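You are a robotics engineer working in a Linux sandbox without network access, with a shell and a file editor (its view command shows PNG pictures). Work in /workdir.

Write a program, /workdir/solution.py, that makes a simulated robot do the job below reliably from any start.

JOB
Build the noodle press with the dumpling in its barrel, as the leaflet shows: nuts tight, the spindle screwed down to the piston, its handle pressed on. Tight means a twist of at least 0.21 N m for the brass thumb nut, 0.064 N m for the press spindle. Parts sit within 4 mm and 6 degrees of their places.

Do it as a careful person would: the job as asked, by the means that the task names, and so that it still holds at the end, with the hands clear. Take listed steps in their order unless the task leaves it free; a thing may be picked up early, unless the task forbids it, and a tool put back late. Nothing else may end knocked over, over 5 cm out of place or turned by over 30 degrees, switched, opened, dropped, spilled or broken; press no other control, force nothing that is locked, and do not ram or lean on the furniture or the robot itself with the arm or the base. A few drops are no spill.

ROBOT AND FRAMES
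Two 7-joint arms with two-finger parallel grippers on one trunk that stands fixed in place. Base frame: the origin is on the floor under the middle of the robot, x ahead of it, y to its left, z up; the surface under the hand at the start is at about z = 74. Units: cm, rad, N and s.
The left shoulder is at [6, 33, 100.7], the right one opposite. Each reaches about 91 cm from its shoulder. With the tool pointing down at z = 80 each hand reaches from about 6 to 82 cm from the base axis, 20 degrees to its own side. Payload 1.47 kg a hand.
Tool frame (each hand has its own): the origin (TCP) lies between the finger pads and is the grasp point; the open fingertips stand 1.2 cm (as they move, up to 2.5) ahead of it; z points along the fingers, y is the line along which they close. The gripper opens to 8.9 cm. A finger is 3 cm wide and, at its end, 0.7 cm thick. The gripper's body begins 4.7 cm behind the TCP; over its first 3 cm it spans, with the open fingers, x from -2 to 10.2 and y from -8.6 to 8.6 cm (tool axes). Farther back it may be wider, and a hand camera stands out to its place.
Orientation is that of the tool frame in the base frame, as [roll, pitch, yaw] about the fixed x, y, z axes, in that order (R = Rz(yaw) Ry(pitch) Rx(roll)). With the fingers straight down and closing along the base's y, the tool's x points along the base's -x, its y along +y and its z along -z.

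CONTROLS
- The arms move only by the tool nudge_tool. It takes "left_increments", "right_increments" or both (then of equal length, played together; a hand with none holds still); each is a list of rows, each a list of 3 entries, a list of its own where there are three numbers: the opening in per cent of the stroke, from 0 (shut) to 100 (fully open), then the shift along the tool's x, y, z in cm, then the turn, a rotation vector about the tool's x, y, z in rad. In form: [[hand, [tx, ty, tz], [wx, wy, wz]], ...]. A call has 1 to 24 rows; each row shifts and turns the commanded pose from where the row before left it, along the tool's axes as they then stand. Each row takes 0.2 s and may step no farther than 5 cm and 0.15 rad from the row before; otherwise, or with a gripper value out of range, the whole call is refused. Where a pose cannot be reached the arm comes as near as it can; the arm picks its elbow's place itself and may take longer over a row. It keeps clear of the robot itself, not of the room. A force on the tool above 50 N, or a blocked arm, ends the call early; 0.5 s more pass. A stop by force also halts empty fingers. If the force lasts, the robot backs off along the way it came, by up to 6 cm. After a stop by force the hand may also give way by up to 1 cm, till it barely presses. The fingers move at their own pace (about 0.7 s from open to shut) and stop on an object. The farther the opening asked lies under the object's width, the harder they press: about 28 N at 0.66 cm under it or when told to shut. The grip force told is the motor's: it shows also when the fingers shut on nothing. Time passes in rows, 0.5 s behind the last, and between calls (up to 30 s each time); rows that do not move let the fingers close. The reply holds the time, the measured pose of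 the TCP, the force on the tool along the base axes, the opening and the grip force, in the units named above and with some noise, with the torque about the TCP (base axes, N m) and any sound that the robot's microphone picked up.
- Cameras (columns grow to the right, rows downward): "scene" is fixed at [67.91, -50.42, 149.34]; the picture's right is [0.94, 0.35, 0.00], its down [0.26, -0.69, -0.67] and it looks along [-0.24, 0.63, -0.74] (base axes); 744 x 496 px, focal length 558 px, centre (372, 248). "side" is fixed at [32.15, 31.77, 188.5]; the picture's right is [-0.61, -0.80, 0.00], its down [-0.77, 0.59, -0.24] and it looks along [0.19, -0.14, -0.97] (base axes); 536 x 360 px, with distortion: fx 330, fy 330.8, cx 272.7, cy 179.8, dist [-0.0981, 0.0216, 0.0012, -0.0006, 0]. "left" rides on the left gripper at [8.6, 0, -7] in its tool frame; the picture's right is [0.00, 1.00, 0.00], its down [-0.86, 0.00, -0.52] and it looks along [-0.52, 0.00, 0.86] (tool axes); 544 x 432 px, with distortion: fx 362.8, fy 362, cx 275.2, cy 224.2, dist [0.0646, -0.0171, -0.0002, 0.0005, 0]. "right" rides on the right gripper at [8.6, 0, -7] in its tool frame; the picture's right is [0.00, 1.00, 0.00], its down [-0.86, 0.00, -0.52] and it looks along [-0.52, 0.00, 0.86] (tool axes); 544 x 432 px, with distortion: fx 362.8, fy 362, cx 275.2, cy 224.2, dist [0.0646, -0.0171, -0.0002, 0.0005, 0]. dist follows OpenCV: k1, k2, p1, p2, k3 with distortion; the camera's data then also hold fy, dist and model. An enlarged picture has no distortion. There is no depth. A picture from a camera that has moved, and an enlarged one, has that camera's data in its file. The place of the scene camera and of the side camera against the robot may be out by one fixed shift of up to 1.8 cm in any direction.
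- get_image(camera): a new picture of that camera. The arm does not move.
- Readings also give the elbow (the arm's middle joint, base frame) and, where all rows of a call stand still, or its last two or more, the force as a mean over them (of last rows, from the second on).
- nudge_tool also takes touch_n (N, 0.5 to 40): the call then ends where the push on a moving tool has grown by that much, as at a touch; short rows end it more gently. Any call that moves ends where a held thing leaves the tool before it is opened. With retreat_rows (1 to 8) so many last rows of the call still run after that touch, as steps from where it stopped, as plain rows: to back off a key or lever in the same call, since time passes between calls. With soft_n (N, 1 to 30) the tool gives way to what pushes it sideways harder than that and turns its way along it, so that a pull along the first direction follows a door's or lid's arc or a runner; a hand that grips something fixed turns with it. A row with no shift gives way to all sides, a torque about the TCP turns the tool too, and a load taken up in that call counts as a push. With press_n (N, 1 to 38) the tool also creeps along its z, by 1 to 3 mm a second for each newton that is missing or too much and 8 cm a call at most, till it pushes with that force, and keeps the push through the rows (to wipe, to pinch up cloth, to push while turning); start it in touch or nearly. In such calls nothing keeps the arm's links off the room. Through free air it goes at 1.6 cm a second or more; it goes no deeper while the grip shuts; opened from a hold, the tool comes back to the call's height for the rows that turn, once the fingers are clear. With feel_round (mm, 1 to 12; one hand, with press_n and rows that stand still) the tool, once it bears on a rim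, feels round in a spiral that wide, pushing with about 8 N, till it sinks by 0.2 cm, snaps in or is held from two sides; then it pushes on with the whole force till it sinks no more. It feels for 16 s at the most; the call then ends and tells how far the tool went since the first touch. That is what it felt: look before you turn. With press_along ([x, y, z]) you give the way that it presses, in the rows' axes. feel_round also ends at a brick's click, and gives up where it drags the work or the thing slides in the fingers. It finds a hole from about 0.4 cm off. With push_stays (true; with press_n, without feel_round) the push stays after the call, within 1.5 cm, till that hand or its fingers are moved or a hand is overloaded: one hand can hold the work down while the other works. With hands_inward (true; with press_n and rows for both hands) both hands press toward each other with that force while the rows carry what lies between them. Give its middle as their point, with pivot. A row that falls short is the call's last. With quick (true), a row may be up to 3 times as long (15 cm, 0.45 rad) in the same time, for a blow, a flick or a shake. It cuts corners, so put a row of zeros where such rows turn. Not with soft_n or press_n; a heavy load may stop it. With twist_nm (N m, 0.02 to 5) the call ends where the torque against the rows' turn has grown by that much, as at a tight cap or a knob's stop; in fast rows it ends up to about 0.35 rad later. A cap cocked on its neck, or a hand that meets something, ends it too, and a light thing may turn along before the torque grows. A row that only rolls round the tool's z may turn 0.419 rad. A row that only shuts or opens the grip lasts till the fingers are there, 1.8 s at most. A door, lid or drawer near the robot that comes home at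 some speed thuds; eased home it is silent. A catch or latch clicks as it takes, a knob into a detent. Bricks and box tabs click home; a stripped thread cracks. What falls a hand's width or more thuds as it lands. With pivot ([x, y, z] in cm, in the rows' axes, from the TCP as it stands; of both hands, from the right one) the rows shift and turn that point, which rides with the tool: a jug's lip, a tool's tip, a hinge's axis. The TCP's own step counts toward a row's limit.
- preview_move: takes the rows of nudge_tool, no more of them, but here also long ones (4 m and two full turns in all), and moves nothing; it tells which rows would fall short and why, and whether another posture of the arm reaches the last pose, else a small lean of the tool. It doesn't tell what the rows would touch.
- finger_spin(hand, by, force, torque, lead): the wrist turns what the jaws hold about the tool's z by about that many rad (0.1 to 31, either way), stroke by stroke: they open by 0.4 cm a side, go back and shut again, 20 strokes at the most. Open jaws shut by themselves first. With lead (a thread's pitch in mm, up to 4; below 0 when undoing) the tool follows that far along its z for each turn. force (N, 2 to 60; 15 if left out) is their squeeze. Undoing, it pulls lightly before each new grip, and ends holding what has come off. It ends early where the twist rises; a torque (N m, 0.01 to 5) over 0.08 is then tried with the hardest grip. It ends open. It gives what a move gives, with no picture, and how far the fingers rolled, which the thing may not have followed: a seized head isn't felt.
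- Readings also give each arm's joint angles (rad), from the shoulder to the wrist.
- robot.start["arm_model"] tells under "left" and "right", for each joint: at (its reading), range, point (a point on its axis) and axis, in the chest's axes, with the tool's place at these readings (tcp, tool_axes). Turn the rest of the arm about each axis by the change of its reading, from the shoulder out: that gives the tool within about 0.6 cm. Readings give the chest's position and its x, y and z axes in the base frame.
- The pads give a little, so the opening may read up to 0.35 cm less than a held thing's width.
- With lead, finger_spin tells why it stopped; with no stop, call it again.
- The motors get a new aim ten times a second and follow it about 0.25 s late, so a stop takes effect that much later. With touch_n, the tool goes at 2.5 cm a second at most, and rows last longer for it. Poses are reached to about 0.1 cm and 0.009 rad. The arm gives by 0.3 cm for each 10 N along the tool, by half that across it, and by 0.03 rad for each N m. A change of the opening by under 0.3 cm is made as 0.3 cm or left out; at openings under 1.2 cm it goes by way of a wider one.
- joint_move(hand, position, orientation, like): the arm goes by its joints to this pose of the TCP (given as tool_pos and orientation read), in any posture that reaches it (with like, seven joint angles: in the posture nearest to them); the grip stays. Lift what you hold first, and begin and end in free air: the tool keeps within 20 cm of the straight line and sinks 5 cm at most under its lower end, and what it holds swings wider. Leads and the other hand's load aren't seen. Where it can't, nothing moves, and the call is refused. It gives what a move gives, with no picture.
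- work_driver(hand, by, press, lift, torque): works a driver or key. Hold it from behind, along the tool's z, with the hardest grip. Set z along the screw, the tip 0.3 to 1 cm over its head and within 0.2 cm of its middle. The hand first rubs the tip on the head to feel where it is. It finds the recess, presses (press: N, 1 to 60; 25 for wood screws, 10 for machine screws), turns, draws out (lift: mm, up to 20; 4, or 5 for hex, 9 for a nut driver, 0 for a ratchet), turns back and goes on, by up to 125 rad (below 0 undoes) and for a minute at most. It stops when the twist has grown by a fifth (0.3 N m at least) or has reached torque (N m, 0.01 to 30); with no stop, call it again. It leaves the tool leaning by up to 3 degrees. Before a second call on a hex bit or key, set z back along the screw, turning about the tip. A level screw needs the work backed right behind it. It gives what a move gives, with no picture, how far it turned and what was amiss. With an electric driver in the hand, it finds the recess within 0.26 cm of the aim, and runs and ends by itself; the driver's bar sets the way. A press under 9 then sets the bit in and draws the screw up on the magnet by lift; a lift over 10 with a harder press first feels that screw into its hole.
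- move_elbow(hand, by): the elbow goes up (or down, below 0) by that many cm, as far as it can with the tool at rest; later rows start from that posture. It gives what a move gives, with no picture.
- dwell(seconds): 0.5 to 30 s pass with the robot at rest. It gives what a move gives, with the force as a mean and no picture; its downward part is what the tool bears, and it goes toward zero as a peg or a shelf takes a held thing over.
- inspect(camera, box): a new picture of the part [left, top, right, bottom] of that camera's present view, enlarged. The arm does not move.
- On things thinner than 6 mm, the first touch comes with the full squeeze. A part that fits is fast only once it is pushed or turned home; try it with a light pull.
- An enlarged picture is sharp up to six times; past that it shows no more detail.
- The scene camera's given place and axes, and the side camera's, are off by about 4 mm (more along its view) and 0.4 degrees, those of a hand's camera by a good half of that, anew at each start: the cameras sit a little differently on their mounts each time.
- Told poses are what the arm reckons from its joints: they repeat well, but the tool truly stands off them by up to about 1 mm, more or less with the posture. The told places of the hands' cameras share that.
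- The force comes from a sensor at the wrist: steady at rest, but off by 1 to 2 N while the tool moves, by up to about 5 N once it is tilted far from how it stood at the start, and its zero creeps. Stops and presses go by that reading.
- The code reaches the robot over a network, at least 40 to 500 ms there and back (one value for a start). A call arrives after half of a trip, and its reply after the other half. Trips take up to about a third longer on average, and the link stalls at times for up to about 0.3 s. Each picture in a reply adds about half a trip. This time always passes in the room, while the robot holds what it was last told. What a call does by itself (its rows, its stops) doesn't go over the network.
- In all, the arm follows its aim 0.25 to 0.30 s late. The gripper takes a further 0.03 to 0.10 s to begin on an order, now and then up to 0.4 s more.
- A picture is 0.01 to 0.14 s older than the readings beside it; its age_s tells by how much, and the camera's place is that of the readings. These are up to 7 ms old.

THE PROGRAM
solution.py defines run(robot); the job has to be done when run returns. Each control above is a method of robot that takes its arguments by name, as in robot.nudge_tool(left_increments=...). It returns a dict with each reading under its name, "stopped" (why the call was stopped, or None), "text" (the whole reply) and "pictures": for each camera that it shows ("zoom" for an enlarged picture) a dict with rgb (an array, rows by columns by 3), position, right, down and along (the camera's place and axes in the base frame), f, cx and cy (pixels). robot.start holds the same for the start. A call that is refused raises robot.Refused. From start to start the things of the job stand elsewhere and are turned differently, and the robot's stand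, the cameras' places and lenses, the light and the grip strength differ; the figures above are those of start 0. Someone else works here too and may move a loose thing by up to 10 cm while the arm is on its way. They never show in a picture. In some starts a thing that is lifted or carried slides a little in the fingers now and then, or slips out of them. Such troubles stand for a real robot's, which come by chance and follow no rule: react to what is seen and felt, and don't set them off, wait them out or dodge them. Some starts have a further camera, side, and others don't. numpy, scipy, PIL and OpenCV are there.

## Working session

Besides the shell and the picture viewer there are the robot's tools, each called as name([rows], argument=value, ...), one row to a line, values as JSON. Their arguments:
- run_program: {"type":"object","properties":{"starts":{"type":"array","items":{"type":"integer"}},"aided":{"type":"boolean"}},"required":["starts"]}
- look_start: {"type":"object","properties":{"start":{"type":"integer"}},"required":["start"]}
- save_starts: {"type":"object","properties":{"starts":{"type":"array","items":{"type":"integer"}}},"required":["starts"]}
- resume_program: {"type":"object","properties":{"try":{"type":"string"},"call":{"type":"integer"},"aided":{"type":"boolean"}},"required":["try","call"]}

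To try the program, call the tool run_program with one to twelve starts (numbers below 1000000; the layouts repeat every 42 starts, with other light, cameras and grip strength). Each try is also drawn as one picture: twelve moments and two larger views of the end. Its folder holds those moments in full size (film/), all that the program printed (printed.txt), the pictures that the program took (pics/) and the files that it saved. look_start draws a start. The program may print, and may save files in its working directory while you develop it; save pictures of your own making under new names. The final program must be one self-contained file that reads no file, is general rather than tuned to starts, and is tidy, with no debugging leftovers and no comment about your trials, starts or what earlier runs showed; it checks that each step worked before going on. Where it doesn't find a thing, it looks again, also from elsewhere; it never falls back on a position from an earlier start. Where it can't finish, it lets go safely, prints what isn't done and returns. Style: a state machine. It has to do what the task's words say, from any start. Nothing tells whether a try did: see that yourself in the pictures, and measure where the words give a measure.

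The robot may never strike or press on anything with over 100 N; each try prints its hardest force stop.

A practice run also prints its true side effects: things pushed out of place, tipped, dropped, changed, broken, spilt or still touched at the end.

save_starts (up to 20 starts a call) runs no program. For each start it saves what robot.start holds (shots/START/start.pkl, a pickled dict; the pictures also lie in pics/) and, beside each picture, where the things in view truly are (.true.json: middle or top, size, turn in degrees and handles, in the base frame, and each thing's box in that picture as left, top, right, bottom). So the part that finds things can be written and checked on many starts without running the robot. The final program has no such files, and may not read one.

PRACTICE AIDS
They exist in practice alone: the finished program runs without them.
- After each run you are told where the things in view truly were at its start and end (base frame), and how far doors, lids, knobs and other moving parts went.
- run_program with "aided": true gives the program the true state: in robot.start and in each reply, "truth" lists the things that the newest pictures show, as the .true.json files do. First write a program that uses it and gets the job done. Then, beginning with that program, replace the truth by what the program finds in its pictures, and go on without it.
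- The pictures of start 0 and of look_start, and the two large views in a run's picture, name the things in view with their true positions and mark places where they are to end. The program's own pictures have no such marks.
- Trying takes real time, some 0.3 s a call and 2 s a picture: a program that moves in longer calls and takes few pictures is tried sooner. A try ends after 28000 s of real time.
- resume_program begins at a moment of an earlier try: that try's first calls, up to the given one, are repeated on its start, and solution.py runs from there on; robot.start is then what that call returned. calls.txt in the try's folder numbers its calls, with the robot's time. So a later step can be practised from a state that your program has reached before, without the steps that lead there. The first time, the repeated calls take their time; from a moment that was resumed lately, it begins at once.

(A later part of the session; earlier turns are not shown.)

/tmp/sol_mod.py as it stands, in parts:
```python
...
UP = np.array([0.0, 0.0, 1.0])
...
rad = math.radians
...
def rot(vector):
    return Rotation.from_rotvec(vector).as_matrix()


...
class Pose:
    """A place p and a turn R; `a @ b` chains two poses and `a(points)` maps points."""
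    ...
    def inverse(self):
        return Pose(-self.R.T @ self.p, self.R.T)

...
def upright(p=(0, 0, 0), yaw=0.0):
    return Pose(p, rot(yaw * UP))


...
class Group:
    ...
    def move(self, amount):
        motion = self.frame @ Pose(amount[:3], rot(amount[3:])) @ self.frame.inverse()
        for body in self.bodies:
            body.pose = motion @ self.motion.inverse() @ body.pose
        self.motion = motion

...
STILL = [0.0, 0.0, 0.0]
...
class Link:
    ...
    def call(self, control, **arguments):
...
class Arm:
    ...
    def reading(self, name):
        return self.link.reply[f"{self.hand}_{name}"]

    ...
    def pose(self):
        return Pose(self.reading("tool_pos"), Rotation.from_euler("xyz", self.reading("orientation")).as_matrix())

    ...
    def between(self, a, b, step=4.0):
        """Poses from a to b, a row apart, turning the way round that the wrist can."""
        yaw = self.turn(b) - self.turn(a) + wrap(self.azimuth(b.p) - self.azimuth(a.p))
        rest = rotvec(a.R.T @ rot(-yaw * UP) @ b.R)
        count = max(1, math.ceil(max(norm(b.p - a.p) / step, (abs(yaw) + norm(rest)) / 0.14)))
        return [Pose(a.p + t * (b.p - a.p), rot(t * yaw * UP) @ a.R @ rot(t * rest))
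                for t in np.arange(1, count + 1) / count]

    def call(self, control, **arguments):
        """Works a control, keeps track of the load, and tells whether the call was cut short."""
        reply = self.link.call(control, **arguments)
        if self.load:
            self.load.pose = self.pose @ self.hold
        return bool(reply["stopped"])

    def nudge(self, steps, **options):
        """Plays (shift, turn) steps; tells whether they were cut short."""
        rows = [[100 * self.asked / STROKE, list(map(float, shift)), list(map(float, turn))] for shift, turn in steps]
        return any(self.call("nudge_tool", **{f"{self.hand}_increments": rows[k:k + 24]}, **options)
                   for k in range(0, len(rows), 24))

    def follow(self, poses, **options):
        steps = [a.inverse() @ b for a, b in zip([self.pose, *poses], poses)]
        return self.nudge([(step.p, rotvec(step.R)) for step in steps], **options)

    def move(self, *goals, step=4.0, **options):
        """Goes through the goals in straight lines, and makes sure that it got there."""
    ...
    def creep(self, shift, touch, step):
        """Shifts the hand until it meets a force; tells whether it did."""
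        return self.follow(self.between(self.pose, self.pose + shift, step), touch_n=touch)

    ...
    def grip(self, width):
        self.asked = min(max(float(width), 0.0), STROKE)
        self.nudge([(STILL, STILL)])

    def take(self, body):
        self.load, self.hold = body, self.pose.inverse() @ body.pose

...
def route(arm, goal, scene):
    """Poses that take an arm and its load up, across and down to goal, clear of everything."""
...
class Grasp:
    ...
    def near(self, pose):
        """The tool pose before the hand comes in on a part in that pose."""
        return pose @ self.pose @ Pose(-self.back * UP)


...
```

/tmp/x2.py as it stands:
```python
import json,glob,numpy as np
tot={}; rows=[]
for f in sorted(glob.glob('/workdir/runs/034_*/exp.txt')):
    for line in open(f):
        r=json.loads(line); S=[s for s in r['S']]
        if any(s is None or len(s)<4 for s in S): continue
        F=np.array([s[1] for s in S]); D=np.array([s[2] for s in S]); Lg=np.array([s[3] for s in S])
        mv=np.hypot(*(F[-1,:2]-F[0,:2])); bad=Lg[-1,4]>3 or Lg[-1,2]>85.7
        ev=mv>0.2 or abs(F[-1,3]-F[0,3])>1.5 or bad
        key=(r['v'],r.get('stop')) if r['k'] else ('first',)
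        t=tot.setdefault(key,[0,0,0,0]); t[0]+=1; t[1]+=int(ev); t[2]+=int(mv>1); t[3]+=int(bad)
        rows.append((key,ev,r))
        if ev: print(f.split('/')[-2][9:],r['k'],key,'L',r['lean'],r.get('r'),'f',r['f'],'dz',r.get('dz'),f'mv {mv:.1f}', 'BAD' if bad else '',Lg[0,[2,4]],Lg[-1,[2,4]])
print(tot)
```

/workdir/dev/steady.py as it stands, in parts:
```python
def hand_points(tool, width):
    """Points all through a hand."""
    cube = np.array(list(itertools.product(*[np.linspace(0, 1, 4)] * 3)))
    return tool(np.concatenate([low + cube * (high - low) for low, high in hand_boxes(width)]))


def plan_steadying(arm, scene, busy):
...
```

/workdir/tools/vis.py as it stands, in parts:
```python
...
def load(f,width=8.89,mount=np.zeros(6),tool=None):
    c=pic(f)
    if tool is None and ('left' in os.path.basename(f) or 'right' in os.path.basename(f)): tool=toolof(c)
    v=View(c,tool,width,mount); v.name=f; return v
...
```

```bash
cd /workdir; cat src/f_job.py
```

```text
# ----------------------------------------------------------------------------- the job

MOUNT_PLAY = np.array([0.3, 0.3, 0.3, 0.006, 0.006, 0.006])
IN_HOLDERS = ("leg", "spindle")
PATIENCE = 7    # troubles with one part before the job is given up


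class State(enum.Enum):
    SURVEY = enum.auto()        # find the trays and all parts
    CHOOSE = enum.auto()        # pick the next part, the hand and the grasp
    REACH = enum.auto()         # bring the hand up to the part
    GRASP = enum.auto()         # take it and lift it
    PUT_DOWN = enum.auto()      # stand it on a tray, to be taken anew
    ALIGN = enum.auto()         # carry it to the press and line it up
    SEAT = enum.auto()          # lower it into its place
    RELEASE = enum.auto()       # let go and draw back
    CHECK = enum.auto()         # see that it sits where it should
    SCREW = enum.auto()         # turn it tight
    PRESS = enum.auto()         # press it on from above
    RECOVER = enum.auto()       # get clear after trouble
    SEARCH = enum.auto()        # find a part that is not where it was
    FIND_PRESS = enum.auto()    # find the press where it has been moved
    GAUGE = enum.auto()         # feel how far a long part has slid in the fingers
    FINISH = enum.auto()
    GIVE_UP = enum.auto()
    END = enum.auto()


class Job:
    """The state machine: each state is the method of its name, which returns the next state."""

    def __init__(self, robot):
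        self.link = Link(robot)
        self.arms = [Arm(self.link, hand) for hand in ("right", "left")]
        self.arm = None         # the one at work; the other is parked
        self.scene = Scene()
        self.todo = [step for step in LEAFLET for _ in range(step.count)]
        self.part = self.plan = None
        self.origin = None      # where the held part was taken
        self.failed = []        # the plans that ran into trouble with this part, once for each trouble

    @property
    def step(self):
        return self.todo[0]

    def run(self, state=State.SURVEY):
        while state is not State.END:
            try:
                state = self.enter(state)
            except Trouble as trouble:
                print(f"{self.step.kind if self.todo else 'at the end'}: {trouble}")
                self.failed.append(self.plan)
                if state in (State.FINISH, State.GIVE_UP):
                    state = State.END
                elif state is State.SURVEY or len(self.failed) > PATIENCE + 1:
                    state = State.GIVE_UP
                else:
                    state = State.RECOVER

    def enter(self, state):
        return getattr(self, state.name.lower())()

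    # ------------------------------------------------------------------ moving and looking

    def park(self, arm):
        if norm(arm.pose.p - arm.parking.p) > 2:
            arm.move(*route(arm, arm.parking, self.scene))

    def travel(self, arm, goal, **options):
        """Moves a hand to goal round everything, with the other one out of the way."""
        if arm is not self.arm:
            if self.arm:
                self.park(self.arm)
            self.arm = arm
        if abs(arm.reading("joint angles")[2]) > 0.9 and not arm.load and norm(goal.p - arm.pose.p) > 15:
            self.park(arm)
            arm.unwind()
        arm.move(*route(arm, goal, self.scene), **options)

    def look_round(self, arm, target, stations):
        """Views of target from (turn, lean, distance) stations, or from this side of those out of reach."""
        views = []
        for turn, lean, distance in stations:
            for pose in (arm.viewpoint(target, turn, lean, distance), arm.viewpoint(target, turn / 2, 40, distance)):
                if arm.slack([pose])[0] > 0 and room(arm, self.scene.obstacles(arm.load), pose) > SAFE:
                    self.travel(arm, pose)
                    views.append(arm.look())
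                    break
        return views

    def see_press(self, views):
        """Corrects the press's pose as this hand sees it; tells whether it is there."""
        return follow_sliding(views, self.scene.press, 0.2, 5, self.scene.loose) > 0

    # ------------------------------------------------------------------------------ survey

    def survey(self):
        views = {arm: [arm.last_view] for arm in self.arms}
        for arm in self.arms:
            arm.unwind()
        for arm, y in zip(self.arms + self.arms[1:], (-20, 20, 58)):
            views[arm] += self.look_round(arm, np.array([52, y, TRAY]), [(0, 22, 44)])
        rounds = [[(95, 0, 45), (-95, 0, 45), (0, 30, 40)], [(50, 15, 41), (-50, 15, 41), (140, 0, 45)]]
        for stations in rounds:
            trays = find_trays(sum(views.values(), []), (54, 18), (40, 76))
            for arm in self.arms if trays else ():
                tray = min(trays, key=lambda tray: abs(tray.pose.p[1] - 40 * arm.side))
                views[arm] += self.look_round(arm, tray.pose(TRAY * UP), stations)
            self.take_stock(views)
            if not self.missing():
                return State.CHOOSE
        raise Trouble("not found: " + ", ".join(self.missing()))

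    def surveyor(self, point):
        """The arm on whose side of the trays' middle a point lies; the left one has the foot, too."""
        return self.arms[int(point[1] > np.mean([tray.pose.p[1] for tray in self.scene.trays]) - 9)]

    def missing(self):
        found = [body.kind for body in self.scene.bodies]
        return [kind for kind, count in [("foot", 1)] + [(step.kind, step.count) for step in LEAFLET]
                if found.count(kind) < count]

    def take_stock(self, views):
        """Finds the trays and the parts in both hands' views, and corrects the cameras' poses by them."""
        scene, every = self.scene, sum(views.values(), [])
        scene.loose, scene.press, scene.holders = [], [], []
        for kinds, reach in ((("foot", "dish", "plate", "cup", "barrel", "dumpling", "piston", "yoke", "nut"), 0.7),
                             (("leg", "sleeve", "spindle", "handle"), 0.3)):
            scene.trays = find_trays(every, (54, 18), (40, 76))
            if not scene.trays:
                return
            found = [each for kind in kinds for each in self.candidates(every, kind, (54, 18), (34, 70))]
            for score, body in sorted(found, key=lambda each: -each[0]):
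                if score > FAINT and body.kind in self.missing() and scene.is_free(body):
                    (scene.press if body.kind == "foot" else scene.loose).append(body)
            for arm in self.arms:
                own = [Group([body], [0.5, 0.5, 0, 0, 0, 0.05 * bool(body.shape.period)])
                       for body in scene.bodies if self.surveyor(body.pose.p) is arm]
                arm.mount = fit(views[arm], own, reach, scene.bodies, MOUNT_PLAY)
        for body in scene.press:
            body.pose = upright(body.pose.p, wrap(body.pose.yaw, THIRD))
        for body in scene.loose:
            if body.kind in (*IN_HOLDERS, "sleeve"):
                scene.holders.append(Body("holder", upright([*body.pose.p[:2], TRAY])))

    def candidates(self, views, kind, centre, span, anywhere=False):
        """Places where the views show a part standing: the foot on the table, all else on the trays."""
        def floor(places):
            depth = self.scene.depth(places)
            on_tray = np.where((depth > 1) & (kind != "foot"), TRAY + 0.1 * (kind in IN_HOLDERS), np.nan)
            return np.where(depth < (-5 if kind == "foot" else -1 if anywhere else -math.inf), TABLE, on_tray)

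        most = 4 + (STEPS[kind].count if kind in STEPS else -2)
        found = search(views, kind, Pose(), centre, span, floor, most, self.scene.bodies)
        for _, body in found if kind in IN_HOLDERS else ():
            body.pose = upright(body.pose.p, max(self.scene.trays, key=lambda tray: tray.depth(body.pose.p)).pose.yaw)
        return found

    # --------------------------------------------------------------------- fetching a part

    def choose(self):
        if not self.todo:
            return State.FINISH
        if self.part not in self.scene.loose:
            self.part = min((body for body in self.scene.loose if body.kind == self.step.kind),
                            key=lambda body: norm(body.pose.p - self.scene.press[0].pose.p))
        self.plan = plan_for(self.arms, self.step, self.part, self.scene, list(filter(None, self.failed)))
        return State.REACH

    def reach(self):
        arm, part, scene = self.plan.arm, self.part, self.scene
        arm.grip(self.step.opening)
        for height, step in ((3, 0.3), (0, 0.15)):
            self.travel(arm, self.plan.take.near(part.pose) + height * UP)
            seen = follow_sliding([arm.look()], [part], step, 4, scene.loose + scene.press)
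            if seen <= (FAINT if part.kind in IN_HOLDERS else CLEAR):
                raise Trouble("it is not where it was")
        return State.GRASP

    def come_in(self, grasp):
        """Brings the open fingers round the part, feeling for anything in their way."""
        arm, near, goal = self.arm, grasp.near(self.part.pose), self.part.pose @ grasp.pose
        arm.follow([near, *arm.between(near, goal, 0.5)], touch_n=7)
        if norm(arm.pose.p - goal.p) > 0.3:
            raise Trouble("the fingers met something on their way in")

    def is_held(self):
        """Whether the part is between the fingers: by the feel, or by sight if it is too soft for that."""
        arm, step = self.arm, self.step
        if abs(arm.width - step.width) > 0.3 + 0.15 * step.width:
            return False
        return arm.reading("gripper_force") > 0.55 or step.kind == "dumpling" and is_pale([arm.look()], self.part, 80)

    def check_hold(self):
        if not self.is_held():
            raise Trouble("it is not in the fingers")

    def grasp(self):
        arm, self.origin = self.arm, self.part.pose
        self.come_in(self.plan.take)
        arm.grip(self.step.squeeze)
        self.check_hold()
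        arm.take(self.part)
        arm.hold.p[1] = self.plan.take.pose.inverse().p[1]
        arm.move(arm.pose + 3.5 * UP, step=0.8)
        self.check_hold()
        return State.PUT_DOWN if self.plan.spot else State.ALIGN

    def see_load(self):
        """Takes a view, and corrects the held part's pose by it: it may have slid down or along the pads."""
        self.check_hold()
        arm, view = self.arm, self.arm.look()
        if self.step.kind == "dumpling":    # squeezed, it no longer has its drawn shape
            return view
        along = polar(1, heading(arm.pose.R[:, 1]) + math.pi / 2)
        slides = [Pose(shift * along) for shift in np.arange(-1.6, 1.7, 0.2)]
        slides += [Pose(-shift * UP) for shift in np.arange(0.2, 2.7, 0.15) if not self.step.probes]
        play = [0.2, 0.1, 0.1, 0.03, 0.02, 0.003] if self.step.kind == "dish" else [0.2, 0.05, 0.03, 0.003, 0.02, 0.003]
        track([view], [arm.load], arm.pose, play, slides, 0.2, 0.1, self.scene.press)
        arm.take(arm.load)
        return view

    def put_down(self):
        spot = self.plan.spot
        self.travel(self.arm, self.plan.tool(spot) + 4.5 * UP)
        self.see_load()
        self.arm.move(self.plan.tool(spot) + 3.1 * UP)
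        self.arm.creep(-3.6 * UP, 5, 0.15)
        self.let_go()
        self.part.pose = upright([*self.part.pose.p[:2], spot.p[2]], self.part.pose.yaw)
        return State.CHOOSE

    def let_go(self):
        """Opens the fingers and draws them back along their axis."""
        arm = self.arm
        arm.load = None
        arm.grip(self.step.opening)
        arm.follow(arm.between(arm.pose, arm.pose @ Pose(-self.step.back * UP), 1.5))

    # ---------------------------------------------------------------------- building it in

    def gap(self):
        """How far the part is above its place."""
        return self.part.pose.p[2] - self.scene.place(self.step).p[2]

    def hover(self, height, aside=Pose()):
        """The tool pose that holds the part that far above where it meets its guide."""
        return self.plan.tool(self.scene.place(self.step) @ aside) + (self.step.entry + height) * UP

    def lower(self, gap, touch, pace):
        """Lowers the held part to that gap, or until it meets that force."""
        if self.gap() > gap:
            self.arm.creep((gap - self.gap()) * UP, touch, pace)
        self.check_hold()

    def see_place(self, view):
        """Corrects the poses of the press and of the part's guides; tells whether the press is there."""
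        if not self.see_press([view]):
            return False
        guides, frame = self.scene.guides(self.step), upright(self.scene.press[0].pose.p)
        if guides[0].kind != "foot":
            fit([view], [Group(guides, [0.05, 0.05, 0, 0, 0, 0.002], frame)], 0.25, self.scene.bodies)
        return True

    def align(self):
        arm, scene, hover = self.arm, self.scene, self.hover(3.5)
        shifts = sorted(itertools.product((0, -3), (0, 3, -3, 6, -6), (0, 3)), key=norm)
        tools = [hover + (hover.R @ [x, y, 0] * [1, 1, 0] + z * UP) for x, y, z in shifts]
        self.travel(arm, lookout(arm, tools, scene.aims(self.step), scene) or hover)
        if not self.see_place(self.see_load()):
            return State.FIND_PRESS
        self.travel(arm, self.hover(0.9), step=0.4, touch_n=7)
        view = self.see_load()
        if visible(scene.aims(self.step), view, scene.bodies).mean() > 0.2 and not self.see_place(view):
            raise Trouble("the press does not show")
        return State.SEAT

    def seat(self):
        arm, step = self.arm, self.step
        inside = max(step.entry - 0.9, 0)
        tries = [Pose(), *(Pose(polar(0.16, k * math.pi / 3)) for k in (0, 3, 1, 4, 2, 5))]
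        if step.kind in ("leg", "plate", "yoke"):
            tries += [upright(yaw=side * (0.07 if step.kind == "leg" else 0.02)) for side in (1, -1)]
        elif step.kind == "handle":
            tries += [Pose(polar(0.3, k * math.pi / 5)) for k in range(10)]
        self.link.heard.clear()
        for aside in tries:
            if not arm.follow([self.hover(1.1, aside), self.hover(0.5, aside)], touch_n=7):
                self.lower(inside - 0.1, 5, 0.1)
            self.check_hold()
            if self.gap() < (step.entry + inside) / 2:
                break
        else:
            raise Trouble("it does not go in")
        for _ in range(3):
            if self.gap() > 1:
                self.lower(0.7, 10, 0.5)
        for depth, push in [(0.6 + push / 30, push) for push in step.pushes] or [(0, 4)]:
            self.lower(-depth, push, 0.1)
            if self.gap() < 0.25:
                break
        if not -0.45 < self.gap() < min(max(step.entry - 0.9, 0.45), 2.6):
            raise Trouble("it does not come to rest in its place")
        return State.RELEASE

    def release(self):
        scene, part = self.scene, self.part
        self.let_go()
        part.pose = scene.place(self.step)
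        if part.kind == "dumpling":
            part.pose.p[2] = scene.built("barrel")[0].pose.p[2]
        scene.loose.remove(part)
        scene.press.append(part)
        return State.CHECK

    def inspect_press(self, aims):
        """A view of the press from where the hand sees the most of some points."""
        arm, stations = self.arm, itertools.product((24, 32), (0, 15, 30, -15), (0, 40, -40, 80, -80, 120, -120))
        tools = [arm.viewpoint(aims.mean(0), turn, lean, distance) for distance, lean, turn in stations]
        tools.sort(key=lambda tool: norm(tool.p - arm.pose.p) + 10 * abs(arm.turn(tool) - arm.turn(arm.pose)))
        if tool := lookout(arm, tools, aims, self.scene):
            self.travel(arm, tool)
        return arm.look()

    def is_snapped(self):
        return self.part.kind == "handle" and "snap" in self.link.heard

    def is_in_place(self, body, views):
        """Whether the views show a part upright in its place; of an earlier leg, nothing to the contrary."""
        found, others = Body(body.kind, body.pose), [other for other in self.scene.bodies if other is not body]
        if body.kind == "leg":
            seen = follow_leaning(views, found, others)
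            return (seen > 0 and found.pose.tilt < 0.04) or (seen < CLEAR and body is not self.part)
        fit(views, [Group([found], [0.3, 0.3, 0.3, 0.04, 0.04, 0])], 0.5, others)
        if max(likeness([view], [found], others) or 0 for view in views) < 0.36:
            return False
        if body.kind == "dumpling" and not is_pale(views[1:], found, 20):
            return False
        off = found.middle - body.middle
        return self.is_snapped() or (norm(off[:2]) < 0.39 and abs(off[2]) < 0.55 and found.pose.tilt < 0.09)

    def check(self):
        part, scene, legs = self.part, self.scene, self.scene.built("leg")
        crown = part.skin[part.shape.skin[:, 2] > part.shape.height - 0.1] + 0.1 * UP
        views = [self.arm.look(), self.inspect_press(np.r_[crown, *[[leg.top + UP] * 4 for leg in legs]])]
        if not self.see_press(views):
            return State.FIND_PRESS
        for body in legs[::-1] if part.kind == "leg" else [part]:
            if not self.is_in_place(body, views):
                self.part = body
                scene.press.remove(body)
                scene.loose.append(body)
                raise Trouble("it is not in its place")
        if self.step.thread:
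            return State.SCREW
        return State.PRESS if part.kind == "handle" and not self.is_snapped() else self.done()

    def done(self):
        self.todo.pop(0)
        self.failed = []
        return State.CHOOSE

    # ------------------------------------------------------------------------ making it fast

    def screw(self):
        part, step, thread = self.part, self.step, self.step.thread
        arm, run = plan_strokes(self.arms, step, part.pose, self.scene.obstacles(part))
        arm.grip(step.opening)
        self.travel(arm, run[0].near(part.pose))
        if not self.see_press([arm.look()]):
            return State.FIND_PRESS
        self.come_in(run[0])
        home = self.scene.press[0].pose.p[2] + thread.home
        turned, stopped, tight = 0.0, False, False
        while not tight:
            if turned > 70:
                raise Trouble("it does not get tight")
            idle = arm.reading("ft_torque")[2]
            arm.grip(0)
            self.check_hold()
            before = arm.turn(arm.pose)
            if stopped:
                stopped, tight = False, self.withstands(idle + thread.tight + 0.07)
            else:
                stopped = self.stroke(run, part.pose.p[2] - home < 1.2 * thread.pitch)
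            angle = before - arm.turn(arm.pose)
            turned += angle
            part.pose.p[2] = max(home, part.pose.p[2] - angle * thread.pitch / (2 * math.pi))
            if not tight:
                arm.grip(step.opening)
                self.swing_back(run)
        if part.pose.p[2] - home > 0.4 * (step.seat - thread.home):
            raise Trouble("it jams before it is down")
        self.let_go()
        part.pose.p[2] = home
        return self.done()

    def stroke(self, run, slowly):
        """Turns the held part clockwise as far as the wrist goes; tells whether the twist stopped it."""
        arm, thread, span = self.arm, self.step.thread, rad(15) * (len(run) - 1)
        sink, twist = -(0.1 + span * thread.pitch / (4 * math.pi)) * UP, thread.tight + 0.13
        if run[0].lean:
            poses = [self.part.pose @ grasp.pose + sink for grasp in run]
            return arm.follow([pose for a, b in zip([arm.pose, *poses], poses) for pose in arm.between(a, b)],
                              twist_nm=twist)
        count = math.ceil(span / (0.13 if slowly else 0.3))
        arm.nudge([(sink @ arm.pose.R, STILL)])
        return arm.nudge([(STILL, span / count * UP)] * count, twist_nm=twist)

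    def withstands(self, twist):
        """Turns the held part on by small steps; tells whether the twist, read at rest, gets that high."""
        arm, axis = self.arm, upright(self.part.pose.p)
        step = arm.pose.inverse() @ axis @ upright(yaw=-0.1) @ axis.inverse() @ arm.pose
        for _ in range(9):
            arm.nudge([(step.p, rotvec(step.R))])
            if arm.reading("ft_torque")[2] >= twist:
                return True
        return False

    def swing_back(self, run):
        """Brings the open fingers back to the start of a stroke."""
        arm, poses = self.arm, [self.part.pose @ grasp.pose for grasp in reversed(run)]
        if run[0].lean:
            arm.move(*[pose for pose in poses[:-1] if arm.turn(pose) > arm.turn(arm.pose)], poses[-1])
        else:
            angle = arm.turn(poses[-1]) - arm.turn(arm.pose)
            count = max(1, math.ceil(angle / 0.4))
            arm.nudge([(STILL, -angle / count * UP)] * count)
            arm.follow([poses[-1]])

    def press(self):
        """Presses on the handle's hub with the shut fingers until it snaps on."""
        arm, tools = self.arm, [self.part.pose @ grasp.pose for grasp in grasps(self.step, (0, 10, -10, 20, -20))]
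        tools = [Pose(self.part.top + 1.5 * UP - fingertip(0) * tool.R[:, 2], tool.R) for tool in tools]
        arm.grip(0)
        self.travel(arm, next((tool for tool, slack in zip(tools, arm.slack(tools)) if slack > 0), tools[0]))
        if arm.creep(-2.3 * UP, 6, 0.1):
            for force in (22, 30, 38):
                if not self.is_snapped():
                    arm.press_down(force)
        arm.move(arm.pose + 4 * UP)
        arm.grip(self.step.opening)
        if not self.is_snapped():
            raise Trouble("it does not snap on")
        return State.CHECK

    # ----------------------------------------------------------------------------- trouble

    def recover(self):
        arm, part, step, scene = self.arm, self.part, self.step, self.scene
        over = arm.load and norm((part.pose.p - scene.place(step).p)[:2]) < 1.5
        if arm.load and self.is_held():
            if over and self.gap() < step.entry + 3:
                arm.move(arm.pose + (step.entry + 3.5 - self.gap()) * UP, step=0.8)
            if len(self.failed) > PATIENCE:
                return State.GIVE_UP
            if not step.probes and self.failed.count(self.plan) > 1:
                self.plan = Plan(arm, self.plan.take, self.plan.take, self.origin)
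            return State.PUT_DOWN if self.plan.spot else State.GAUGE if step.probes and over else State.ALIGN
        if over:
            return State.RELEASE
        arm.load = None
        if clearance(scene.obstacles(), arm.pose, arm.width) < SAFE:
            self.let_go()
        if len(self.failed) > PATIENCE:
            return State.GIVE_UP
        return State.CHECK if part in scene.press else State.SEARCH

    def search(self):
        """Looks round where the part was last, then round the trays and the press."""
        part, scene = self.part, self.scene
        for target, span in [(part.pose.p, 16), *[(each.pose.p, 26) for each in scene.trays + scene.press[:1]]]:
            target = np.array([*target[:2], TRAY])
            arm = min(self.arms, key=lambda arm: norm(target - arm.shoulder))
            arm.grip(STROKE)
            views = self.look_round(arm, target, [(70, 10, 42), (-70, 10, 42), (0, 30, 40)])
            scene.loose.remove(part)
            found = self.candidates(views, part.kind, target, (span, span), anywhere=True)
            found = [each for each in found if each[0] > FAINT and scene.is_free(each[1])]
            askew = Body(part.kind, part.pose)
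            if (score := follow_leaning(views, askew, scene.bodies)) > CLEAR:
                found.append((score, askew))
            scene.loose.append(part)
            if found:
                part.pose = max(found, key=lambda each: each[0])[1].pose
                return State.CHOOSE
        raise Trouble("it is nowhere to be seen")

    def find_press(self):
        scene = self.scene
        views = self.look_round(self.arm, scene.press[0].pose.p, [(0, 20, 48), (60, 10, 48), (-60, 10, 48)])
        for step, count in ((0.8, 15), (0.4, 3)):
            follow_sliding(views, scene.press, step, count, scene.loose)
        raise Trouble("the press has been moved" if self.see_press(views) else "the press is nowhere to be seen")

    def gauge(self):
        arm, step, place = self.arm, self.step, self.scene.place(self.step)
        arm.hold = self.plan.take.pose.inverse()
        points, spots = self.scene.obstacles(arm.load), [place @ Pose(probe) for probe in step.probes]
        spot = max(spots, key=lambda spot: clearance(points, self.plan.tool(spot), arm.width))
        self.travel(arm, self.plan.tool(spot) + (step.entry + 3.5) * UP)
        if not arm.creep(-(step.entry + 4) * UP, 5, 0.12):
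            raise Trouble("its lower end meets nothing")
        self.check_hold()
        arm.load.pose = arm.load.pose + (spot.p[2] - arm.load.pose.p[2]) * UP
        arm.take(arm.load)
        arm.move(arm.pose + (step.entry + 3.5) * UP)
        return State.ALIGN

    # ----------------------------------------------------------------------------- the end

    def finish(self):
        print("The noodle press is built.")
        for arm in self.arms:
            self.park(arm)
        return State.END

    def give_up(self):
        print("Not done:", ", ".join(step.kind for step in self.todo))
        arm = self.arm
        if arm and arm.load:
            with contextlib.suppress(Trouble):
                self.travel(arm, self.origin @ arm.hold.inverse() + 4.5 * UP)
            arm.creep((TABLE - 0.5 - arm.load.pose.p[2]) * UP, 5, 0.2)
            self.let_go()
        for arm in self.arms:
            self.park(arm)
        return State.END


def run(robot):
    Job(robot).run()
```

```bash
cd /workdir; cat dev/z_debug.py dev/x2.py dev/steady.py tools/build.py; ls runs | tail -20
```

```text
# ======================= development wrapper =======================
import io, pickle, base64, time, traceback, zlib
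np.set_printoptions(suppress=True, precision=2, linewidth=200)
_G = globals()
class _P(pickle.Pickler):
    def persistent_id(s, o):
        if isinstance(o, type) and _G.get(o.__name__) is o and o is not Rotation: return ('c', o.__name__)
        if isinstance(o, Link): return ('l', 0)
        if isinstance(o, np.ndarray) and o.size > 200000: return ('n', 0)
        if isinstance(o, Step): return ('s', o.kind)
def _dumps(o):
    b = io.BytesIO(); _P(b).dump(o); return b.getvalue()
def _loads(b, link):
    class U(pickle.Unpickler):
        def persistent_load(s, i): return _G[i[1]] if i[0] == 'c' else link if i[0] == 'l' else None if i[0] == 'n' else STEPS[i[1]]
    return U(io.BytesIO(b)).load()
_D = dict(n=0, job=None, state=None, snaps=[], looks=[], log=None, pics=0, truth=[])
def _log(*a):
    if _D['log'] is None: _D['log'] = open('log.txt', 'w')
    print(*a, file=_D['log'], flush=True)
_call0 = Link.call
def _call(self, control, **k):
    try: r = _call0(self, control, **k)
    finally: _D['n'] += 1
    hand = k.get('hand') or k.get('camera') or ('left' if 'left_increments' in k else 'right' if 'right_increments' in k else (_D['job'].arm.hand if _D['job'].arm else 'left'))
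    opts = {a: (np.round(b, 2).tolist() if not isinstance(b, str) else b) for a, b in k.items() if 'incre' not in a and a not in ('hand', 'camera', 'press_along', 'like', 'orientation', 'position')}
    rows = k.get(hand + '_increments')
    extra = [l for l in r['text'].split('\n') if not l.startswith(('clock', 'left_', 'right_', 'chest', 'left joints', 'right joints', 'picture'))]
    if hand in ('left', 'right'):
        g = lambda n: np.array(r[f'{hand}_{n}'])
        _log(f"   #{_D['n']} [{r['clock']:.1f}] {hand[0].upper()} {control[:5]} {len(rows) if rows else ''} {opts or ''} p{g('tool_pos')} f{g('ft_force')} t{g('ft_torque')} w{g('width')} g{g('gripper_force')} q{g('joint angles')[[2,3,6]]}", ' | '.join(extra)[:200] if control != 'get_image' else '')
    if control == 'get_image': _D['pics'] += 1; _D['truth'] = r.get('truth', [])
    return r
Link.call = _call
_look0 = Arm.look
def _look(self):
    v = _look0(self); job = _D['job']
    _D['looks'].append(dict(n=_D['n'], pic=_D['pics'], hand=self.hand, state=_D['state'].name, job=zlib.compress(_dumps(job)), p=self.pose.p, R=self.pose.R, width=self.width, truth=_D['truth']))
    if job.todo and _D['state'].name != 'SURVEY':
        for t in _D['truth']:
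            if t['name'].endswith(job.step.kind) and job.part and norm(np.array(t['centre']) - job.part.middle) < 6:
                _log('      TRUE', t['name'], t['centre'], t['yaw'], t['tilt'], t['foot_top_z'])
    return v
Arm.look = _look
_fit0 = fit
def fit(views, groups, reach, others=(), mount_play=np.zeros(6)):
    before = [g.bodies[0].pose for g in groups]
    x = _fit0(views, groups, reach, others, mount_play)
    if _D['state'].name not in ('SURVEY', 'SEARCH') and not _D.get('quiet'):
        for g, b in zip(groups, before):
            o = g.bodies[0]; l = likeness(views, g.bodies, others)
            _log(f"      fit {o.kind}{'+' if len(g.bodies) > 1 else ''} d{o.pose.p - b.p} r{rotvec(o.pose.R @ b.R.T) * 57.3} -> {o.pose.p} top {o.top} yaw {o.pose.yaw * 57.3:.1f} like {l if l is None else round(l, 2)}")
    return x
_track0 = track
def track(views, bodies, *a):
    b = bodies[0].pose; _D['quiet'] = True
    l = _track0(views, bodies, *a); _D['quiet'] = False; o = bodies[0]
    _log(f"      track {o.kind}{'+' if len(bodies) > 1 else ''} d{o.pose.p - b.p} r{rotvec(o.pose.R @ b.R.T) * 57.3} -> {o.pose.p} yaw {o.pose.yaw * 57.3:.1f} like {l:.2f}")
    if norm(o.pose.p - b.p) > 0.5: print(f"  jump {o.kind} {o.pose.p - b.p} in {_D['state'].name} (call {_D['n']})")
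    return l
_enter0 = Job.enter
def _save():
    pickle.dump(dict(snaps=_D['snaps'], looks=_D['looks']), open('state.pkl', 'wb'))
def _enter(self, state):
    _D['state'] = state
    _D['snaps'].append((_D['n'], state.name, self.todo[0].kind if self.todo else '', zlib.compress(_dumps(self))))
    if STOP and state.name == STOP[0] and len(self.todo) <= STOP[1] and 'experiment' in _G: experiment(self); return State.END
    if STOP and state.name == STOP[0] and len(self.todo) <= STOP[1]: return State.FINISH if STOP[0] != 'FINISH' else State.END
    p = self.plan
    _log(f"{state.name} {self.todo[0].kind if self.todo else ''} call {_D['n']} t {self.link.reply['clock']:.0f}", f"{p.arm.hand} lean {p.take.lean} facing {p.take.facing*57.3:.0f}->{p.put.facing*57.3:.0f} {'relay' if p.spot else ''}" if state.name == 'REACH' else '')
    try:
        nxt = _enter0(self, state)
    except Trouble as e:
        _log('TROUBLE', e); print(f"  (call {_D['n']}, {state.name})"); _D['troubles'] = _D.get('troubles', 0) + 1
        if _D['troubles'] > MAXTROUBLE: return State.END
        raise
    finally:
        _save()
    if state.name == 'SURVEY':
        _log('mounts', [a.mount.round(3).tolist() for a in self.arms])
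        for b in self.scene.loose + self.scene.press: _log('   ', b.kind, b.pose.p, round(b.pose.yaw * 57.3, 1))
    if state.name == 'SEAT':
        _log(f'      gap {self.gap():.2f}')
        if _D['n'] - _D['snaps'][-1][0] > 5: print(f"  long seat {self.step.kind} (call {_D['n']})")
    return nxt
Job.enter = _enter
def run(robot):
    try:
        if RESUME:
            link = Link(robot); n, state, blob = RESUME
            job = _loads(zlib.decompress(base64.b64decode(blob)), link); _D['n'] = n; _D['job'] = job; _D['state'] = State[state]
            if 'experiment' in _G: return experiment(job)
            job.run(State[state])
        else:
            _D['job'] = job = Job(robot); job.run()
        print('clock', job.link.reply['clock'], 'calls', _D['n'], 'left to do', len(job.todo))
    except Exception:
        print(traceback.format_exc()); _log(traceback.format_exc())

def experiment(job):
    import json
    arm, step, link = job.arm, job.step, job.link
    rng = np.random.default_rng(int(link.reply['clock'] * 1000))
    out = open('exp.txt', 'w')
    def truth():
        T = link.reply.get('truth', [])
        f = [t for t in T if t['name'].endswith('foot')]
        if not f: return None
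        f = f[0]; near = [t for t in T if t['name'].split()[-1] in ('dish', 'leg') and np.hypot(*(np.array(t['centre']) - f['centre'])[:2]) < 10]
        near.sort(key=lambda t: t['name'])
        return [round(link.reply['clock'], 1)] + [[*t['centre'], t['yaw'], t['tilt']] for t in [f] + near]
    def fpose(T): return upright([*T[1][:2], 74], rad(T[1][3]))
    link.call('get_image', camera='scene'); T0 = truth()
    F0, seat0 = fpose(T0), arm.pose
    tip0 = arm.load.pose.p.copy(); arm.load = None
    try:
      for k in range(85):
        v = k % 4; rec = dict(k=k, v=v, lean=job.plan.take.lean)
        if k:
            T = truth()
            if not T or len(T) < 4: link.call('get_image', camera='scene'); T = truth()
            if len(T) < 4 or T[3][4] > 3 or T[1][4] > 0: break
            M = fpose(T) @ F0.inverse(); seat = M @ seat0; tip = M(tip0); near = seat @ Pose(-step.back * UP)
            arm.follow([*arm.between(arm.pose, near), *arm.between(near, seat, 2.5)])
            arm.follow([seat])
            arm.grip(0)
            if arm.width < 0.5: break
            seat = arm.pose
            d = np.r_[rng.normal(0, 0.05, 2), 0]; r = rng.normal(0, [0.005, 0.005, 0.02]); rec['d'], rec['r'] = d.round(2).tolist(), (r * 57.3).round(1).tolist()
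            goal = Pose(tip + d, rot(r)) @ Pose(-tip) @ seat
            way = [seat + 0.9 * UP, goal + 0.9 * UP]
            if v in (0, 3):
                arm.follow(way + [goal + 0.3 * UP]); rec['stop'] = arm.creep(-(1.7 if v == 3 else 1.0) * UP, 14 if v == 3 else 4, 0.1)
            else:
                h = 0.1 if v == 1 else 0.4
                arm.follow(way + [goal + (0.9 + h) / 2 * UP, goal + h * UP])
            rec['dz'] = round(arm.pose.p[2] - seat.p[2], 2)
        rec['f'], rec['t'] = arm.reading('ft_force'), arm.reading('ft_torque')
        S = [truth()]
        arm.asked = 4.5
        arm.follow([arm.pose, *arm.between(arm.pose, arm.pose @ Pose(-step.back * UP), 2.5)]); S.append(truth())
        for _ in range(12):
            if S[-1] and S[-2] and S[-1][1:3] == S[-2][1:3]: break
            link.call('dwell', seconds=0.5); S.append(truth())
        rec['S'] = S
        print(json.dumps(rec), file=out, flush=True)
    except Trouble as e: print(e)
    print('cycles', k, 'clock', link.reply['clock'])
def hand_points(tool, width):
    """Points all through a hand."""
    cube = np.array(list(itertools.product(*[np.linspace(0, 1, 4)] * 3)))
    return tool(np.concatenate([low + cube * (high - low) for low, high in hand_boxes(width)]))


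def plan_steadying(arm, scene, busy):
    foot, points, best = scene.press[0], scene.obstacles(*scene.press[:2]), (-math.inf, None)
    spots = [foot.pose(polar(7.7, k * THIRD + rad(angle), 1.4)) for k in range(3) for angle in (40, 60, 80)]
    options = [(spot, tool_axes(arm.azimuth(spot) + rad(turn), rad(lean)))
               for spot, turn, lean in itertools.product(spots, range(-100, 101, 25), (20, 35, 50))]
    tools = [Pose(spot - R @ [-1.5, 0, fingertip(0)], R) for spot, R in options]
    dish = scene.press[1].skin
    for tool, slack in zip(tools, np.minimum(arm.slack(tools), arm.slack([tool + 5 * UP for tool in tools]))):
        if slack > 0 and clearance(dish, tool, 0) > 0.6:
            gap = min(clearance(points, tool + rise * UP, 0) for rise in (0, 5))
            apart = norm(hand_points(tool, 0)[::3, None] - busy[::3], axis=-1).min()
            worth = min(apart, 12) + 2 * gap + 3 * min(slack, 0.5)
            if gap > 1.5 and apart > 4 and worth > best[0]:
                best = (worth, tool, gap, apart, slack)
    return best
"""build.py [final] [resume=RUN:CALL[:STATE]] [stop=STATE:N] [max=N] [exp=FILE]"""
import sys,glob,pickle,base64
a=dict(x.split('=') if '=' in x else (x,1) for x in sys.argv[1:])
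s=''.join(open(f).read() for f in sorted(glob.glob('/workdir/src/[a-y]_*.py')))
if 'final' not in a:
    res=None
    if 'resume' in a:
        run,call,*st=a['resume'].split(':'); d=f'/workdir/runs/{run}'
        sn=[x for x in pickle.load(open(d+'/state.pkl','rb'))['snaps'] if x[0]==int(call) and (not st or x[1]==st[0])][0]
        res=(sn[0],sn[1],base64.b64encode(sn[3]).decode()); print('resume',d,sn[:3])
    stop=(a['stop'].split(':')[0],int(a['stop'].split(':')[1])) if 'stop' in a else None
    s+=f"\nRESUME={res!r}\nSTOP={stop!r}\nMAXTROUBLE={int(a.get('max',99))}\n"+open('/workdir/dev/z_debug.py').read()
    if 'exp' in a: s+=open(a['exp']).read()
open('/workdir/solution.py','w').write(s); compile(s,'s','exec'); print(len(s.split('\n')),'lines')
034_start26
034_start7
035_start16
036_start16
037_start19
038_start19
039_start3
040_start5
041_start27
041_start28
041_start29
041_start30
041_start32
041_start33
041_start34
041_start35
041_start36
041_start37
041_start38
041_start39
```

```bash
cd /workdir; cat /tmp/sd.py; cat /tmp/x5.py; grep -n "REACH leg" runs/041_start*/log.txt | awk '{print $1,$7,$8,$9,$10,$11}' | head -50
```

```text
import sys; sys.path.insert(0,'/workdir/tools')
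from plan42 import *
exec(open('/workdir/dev/steady.py').read())
for n in range(42):
    link,arms,sc=setup(n); out=f'{n} {sc.press[0].pose.p[:2].round()}'
    for a in arms: put(a,a.parking)
    for step in LEAFLET[:2]:
      for k in range(step.count):
        part=min([b for b in sc.loose if b.kind==step.kind],key=lambda b:norm(b.pose.p-sc.press[0].pose.p))
        pl=plan_for(arms,step,part,sc,[]); place=sc.place(step); part.pose=place; a=pl.arm; o=arms[a is arms[0]]
        if step.kind=='leg':
            busy=np.r_[hand_points(place@pl.put.pose,3),hand_points(pl.put.near(place),3)]
            t=time.time(); b=plan_steadying(o,sc,busy)
            if b[1] is None: out+=f' | {a.hand[0]} NONE'
            else: out+=f' | {a.hand[0]}{pl.put.lean} at {math.degrees(heading(sc.press[0].pose.local(b[1].p))):.0f} lean {math.degrees(math.acos(-b[1].R[2,2])):.0f} turn {math.degrees(o.turn(b[1])):.0f} gap {b[2]:.1f} apart {b[3]:.0f}'
        sc.loose.remove(part); sc.press.append(part)
    print(out,f'{time.time()-t:.1f}s')
import json,glob,numpy as np,collections
R=[]
for f in sorted(glob.glob('/workdir/runs/034_*/exp.txt')):
    for line in open(f):
        r=json.loads(line); S=r['S']
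        if any(s is None or len(s)<4 for s in S) or not r['k']: continue
        F=np.array([s[1] for s in S]); D=np.array([s[2] for s in S]); Lg=np.array([s[3] for s in S])
        mv=np.hypot(*(F[-1,:2]-F[0,:2])); bad=Lg[-1,4]>3 or Lg[-1,2]>85.7
        r['ev']=mv>0.2 or abs(F[-1,3]-F[0,3])>1.5 or bad; r['run']=f.split('/')[-2][9:]
        r['yaw0']=(Lg[0,3]-F[0,3]+45)%90-45; r['yaw1']=(Lg[-1,3]-F[-1,3]+45)%90-45; r['tilt0']=Lg[0,4]; r['z0']=Lg[0,2]; r['n']=len(S)
        r['dishmv']=abs(D[-1,3]-D[0,3])>0.5
        r['S1']=np.hypot(*(F[1,:2]-F[0,:2])); r['mv']=mv
        R.append(r)
def tab(name,key,sel=lambda r:True):
    c=collections.defaultdict(lambda:[0,0])
    for r in R:
        if sel(r): k=key(r); c[k][0]+=int(r['ev']); c[k][1]+=1
    print(name,' '.join(f'{k}:{a}/{b}' for k,(a,b) in sorted(c.items())))
tab('yaw0',lambda r:int(r['yaw0'])); tab('yaw1',lambda r:int(r['yaw1'])); tab('tilt0',lambda r:int(r['tilt0'])); tab('z0',lambda r:float(r['z0']))
tab('ryaw',lambda r:int(round(r['r'][2]))); tab('rtilt',lambda r:round(float(np.hypot(*r['r'][:2]))*5)/5); tab('d',lambda r:round(float(np.hypot(*r['d'][:2]))*30))
tab('run',lambda r:r['run']); tab('v,tilt',lambda r:(r['v'],int(r['tilt0']))); tab('flat',lambda r:round(float(np.hypot(*r['f'][:2]))*2)/2); tab('tz',lambda r:round(r['t'][2]*50))
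tab('n',lambda r:r['n']); tab('dish',lambda r:bool(r['dishmv']))
tab('yaw0|v03',lambda r:int(r['yaw0']),lambda r:r['v'] in(0,3))
print([(round(r['S1'],1),round(r['mv'],1),r['n']) for r in R if r['ev']])
runs/041_start27/log.txt:92:REACH left lean 30 facing 300->300
runs/041_start27/log.txt:133:REACH right lean 30 facing 315->315
runs/041_start27/log.txt:176:REACH right lean 15 facing 0->180
runs/041_start28/log.txt:92:REACH left lean 0 facing 300->300
runs/041_start28/log.txt:134:REACH right lean 0 facing 60->330
runs/041_start28/log.txt:179:REACH right lean 0 facing 15->195
runs/041_start29/log.txt:92:REACH right lean 15 facing 315->45
runs/041_start29/log.txt:135:REACH right lean 15 facing 330->330
runs/041_start29/log.txt:182:REACH right lean 0 facing 345->165
runs/041_start30/log.txt:92:REACH left lean 0 facing 300->30
runs/041_start30/log.txt:134:REACH left lean 0 facing 300->210
runs/041_start30/log.txt:183:REACH right lean 0 facing 15->195
runs/041_start32/log.txt:92:REACH left lean 0 facing 300->30
runs/041_start32/log.txt:134:REACH left lean 0 facing 300->210
runs/041_start32/log.txt:177:REACH left lean 15 facing 330->150
runs/041_start33/log.txt:93:REACH right lean 0 facing 60->60
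runs/041_start33/log.txt:136:REACH right lean 0 facing 60->330
runs/041_start33/log.txt:179:REACH right lean 0 facing 0->180
runs/041_start34/log.txt:92:REACH right lean 40 facing 330->60
runs/041_start34/log.txt:134:REACH right lean 30 facing 330->240
runs/041_start34/log.txt:176:REACH right lean 15 facing 0->180
runs/041_start35/log.txt:94:REACH left lean 0 facing 300->30
runs/041_start35/log.txt:136:REACH left lean 0 facing 300->210
runs/041_start35/log.txt:179:REACH right lean 0 facing 15->195
runs/041_start36/log.txt:92:REACH left lean 15 facing 315->315
runs/041_start36/log.txt:148:REACH left lean 0 facing 345->345
runs/041_start36/log.txt:190:REACH left lean 15 facing 330->150
runs/041_start36/log.txt:233:REACH right lean 0 facing 0->180
runs/041_start37/log.txt:92:REACH left lean 0 facing 285->15
runs/041_start37/log.txt:134:REACH left lean 15 facing 300->210
runs/041_start37/log.txt:176:REACH left lean 15 facing 330->150
runs/041_start38/log.txt:93:REACH left lean 15 facing 330->330
runs/041_start38/log.txt:134:REACH left lean 15 facing 330->150
runs/041_start38/log.txt:177:REACH right lean 15 facing 345->165
runs/041_start39/log.txt:92:REACH left lean 30 facing 300->300
runs/041_start39/log.txt:133:REACH right lean 30 facing 315->315
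runs/041_start39/log.txt:176:REACH right lean 15 facing 0->180
runs/041_start39/log.txt:255:REACH left lean 15 facing 105->105
```

```bash
cd /workdir; cat dev/steady.py > dev/x6.py; cat >> dev/x6.py <<'EOF'


def experiment(job):
    import json
    arm, step, link, scene = job.arm, job.step, job.link, job.scene
    other = job.arms[arm is job.arms[0]]
    rng = np.random.default_rng(int(link.reply['clock'] * 1000))
    out = open('exp.txt', 'w')
    def truth():
        T = link.reply.get('truth', [])
        f = [t for t in T if t['name'].endswith('foot')]
        if not f: return None
        f = f[0]; near = [t for t in T if t['name'].split()[-1] in ('dish', 'leg')]
        near.sort(key=lambda t: t['name'])
        return [round(link.reply['clock'], 1)] + [[*t['centre'], t['yaw'], t['tilt']] for t in [f] + near] + [other.reading('ft_force')]
    def fpose(T): return upright([*T[1][:2], 74], rad(T[1][3]))
    link.call('get_image', camera='scene'); T0 = truth(); print('T0', T0)
    F0, seat0 = fpose(T0), arm.pose
    tip0 = arm.load.pose.p.copy()
    busy = np.r_[hand_points(arm.pose, 3), hand_points(arm.pose @ Pose(-step.back * UP), 6)]
    best = plan_steadying(other, scene, busy)
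    if best[1] is None: print('no pose'); return
    tool = best[1]; print('steady', other.hand, tool.p, best[2:])
    ob = scene.obstacles
    scene.obstacles = lambda *but: np.r_[ob(*but), busy]
    other.grip(0)
    other.move(*route(other, tool + 3 * UP, scene))
    print('touch', other.creep(-4 * UP, 5, 0.12), other.pose.p - tool.p, truth())
    other.nudge([(STILL, STILL)] * 14, press_n=22, press_along=(-UP @ other.pose.R).tolist(), push_stays=True)
    print('pressed', other.pose.p - tool.p, other.reading('ft_force'), arm.reading('ft_force'), arm.reading('ft_torque'), truth())
    arm.load = None
    try:
      for k in range(70):
        rec = dict(k=k, lean=job.plan.take.lean)
        if k:
            T = truth()
            if not T or len(T) < 7: link.call('get_image', camera='scene'); T = truth()
            if len(T) < 7 or max(t[4] for t in T[3:6]) > 3 or T[1][4] > 0: print('bad', T); break
            M = fpose(T) @ F0.inverse(); seat = M @ seat0; tip = M(tip0); near = seat @ Pose(-step.back * UP)
            arm.follow([*arm.between(arm.pose, near), *arm.between(near, seat, 2.5), seat, seat])
            arm.grip(0)
            if arm.width < 0.5: break
            seat = arm.pose
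            d = np.r_[rng.normal(0, 0.04, 2), 0]; r = rng.normal(0, [0.009, 0.009, 0.02]); rec['d'], rec['r'] = d.round(2).tolist(), (r * 57.3).round(1).tolist()
            goal = Pose(tip + d, rot(r)) @ Pose(-tip) @ seat
            arm.follow([seat + 0.9 * UP, goal + 0.9 * UP, goal + 0.3 * UP]); rec['stop'] = arm.creep(-1.0 * UP, 6, 0.1)
            rec['dz'] = round(arm.pose.p[2] - seat.p[2], 2)
        rec['f'], rec['t'] = arm.reading('ft_force'), arm.reading('ft_torque')
        S = [truth()]
        arm.asked = 6
        rec['cut'] = arm.follow([arm.pose, arm.pose, *arm.between(arm.pose, arm.pose @ Pose(-step.back * UP), 2.5)]); S.append(truth())
        for _ in range(12):
            if S[-1] and S[-2] and S[-1][1:-1] == S[-2][1:-1]: break
            link.call('dwell', seconds=0.5); S.append(truth())
        rec['S'] = S
        print(json.dumps(rec), file=out, flush=True)
    except Trouble as e: print(e)
    print('cycles', k, 'clock', link.reply['clock'])
EOF
python3 tools/build.py stop=RELEASE:15 exp=dev/x6.py
```

```text
1851 lines
```

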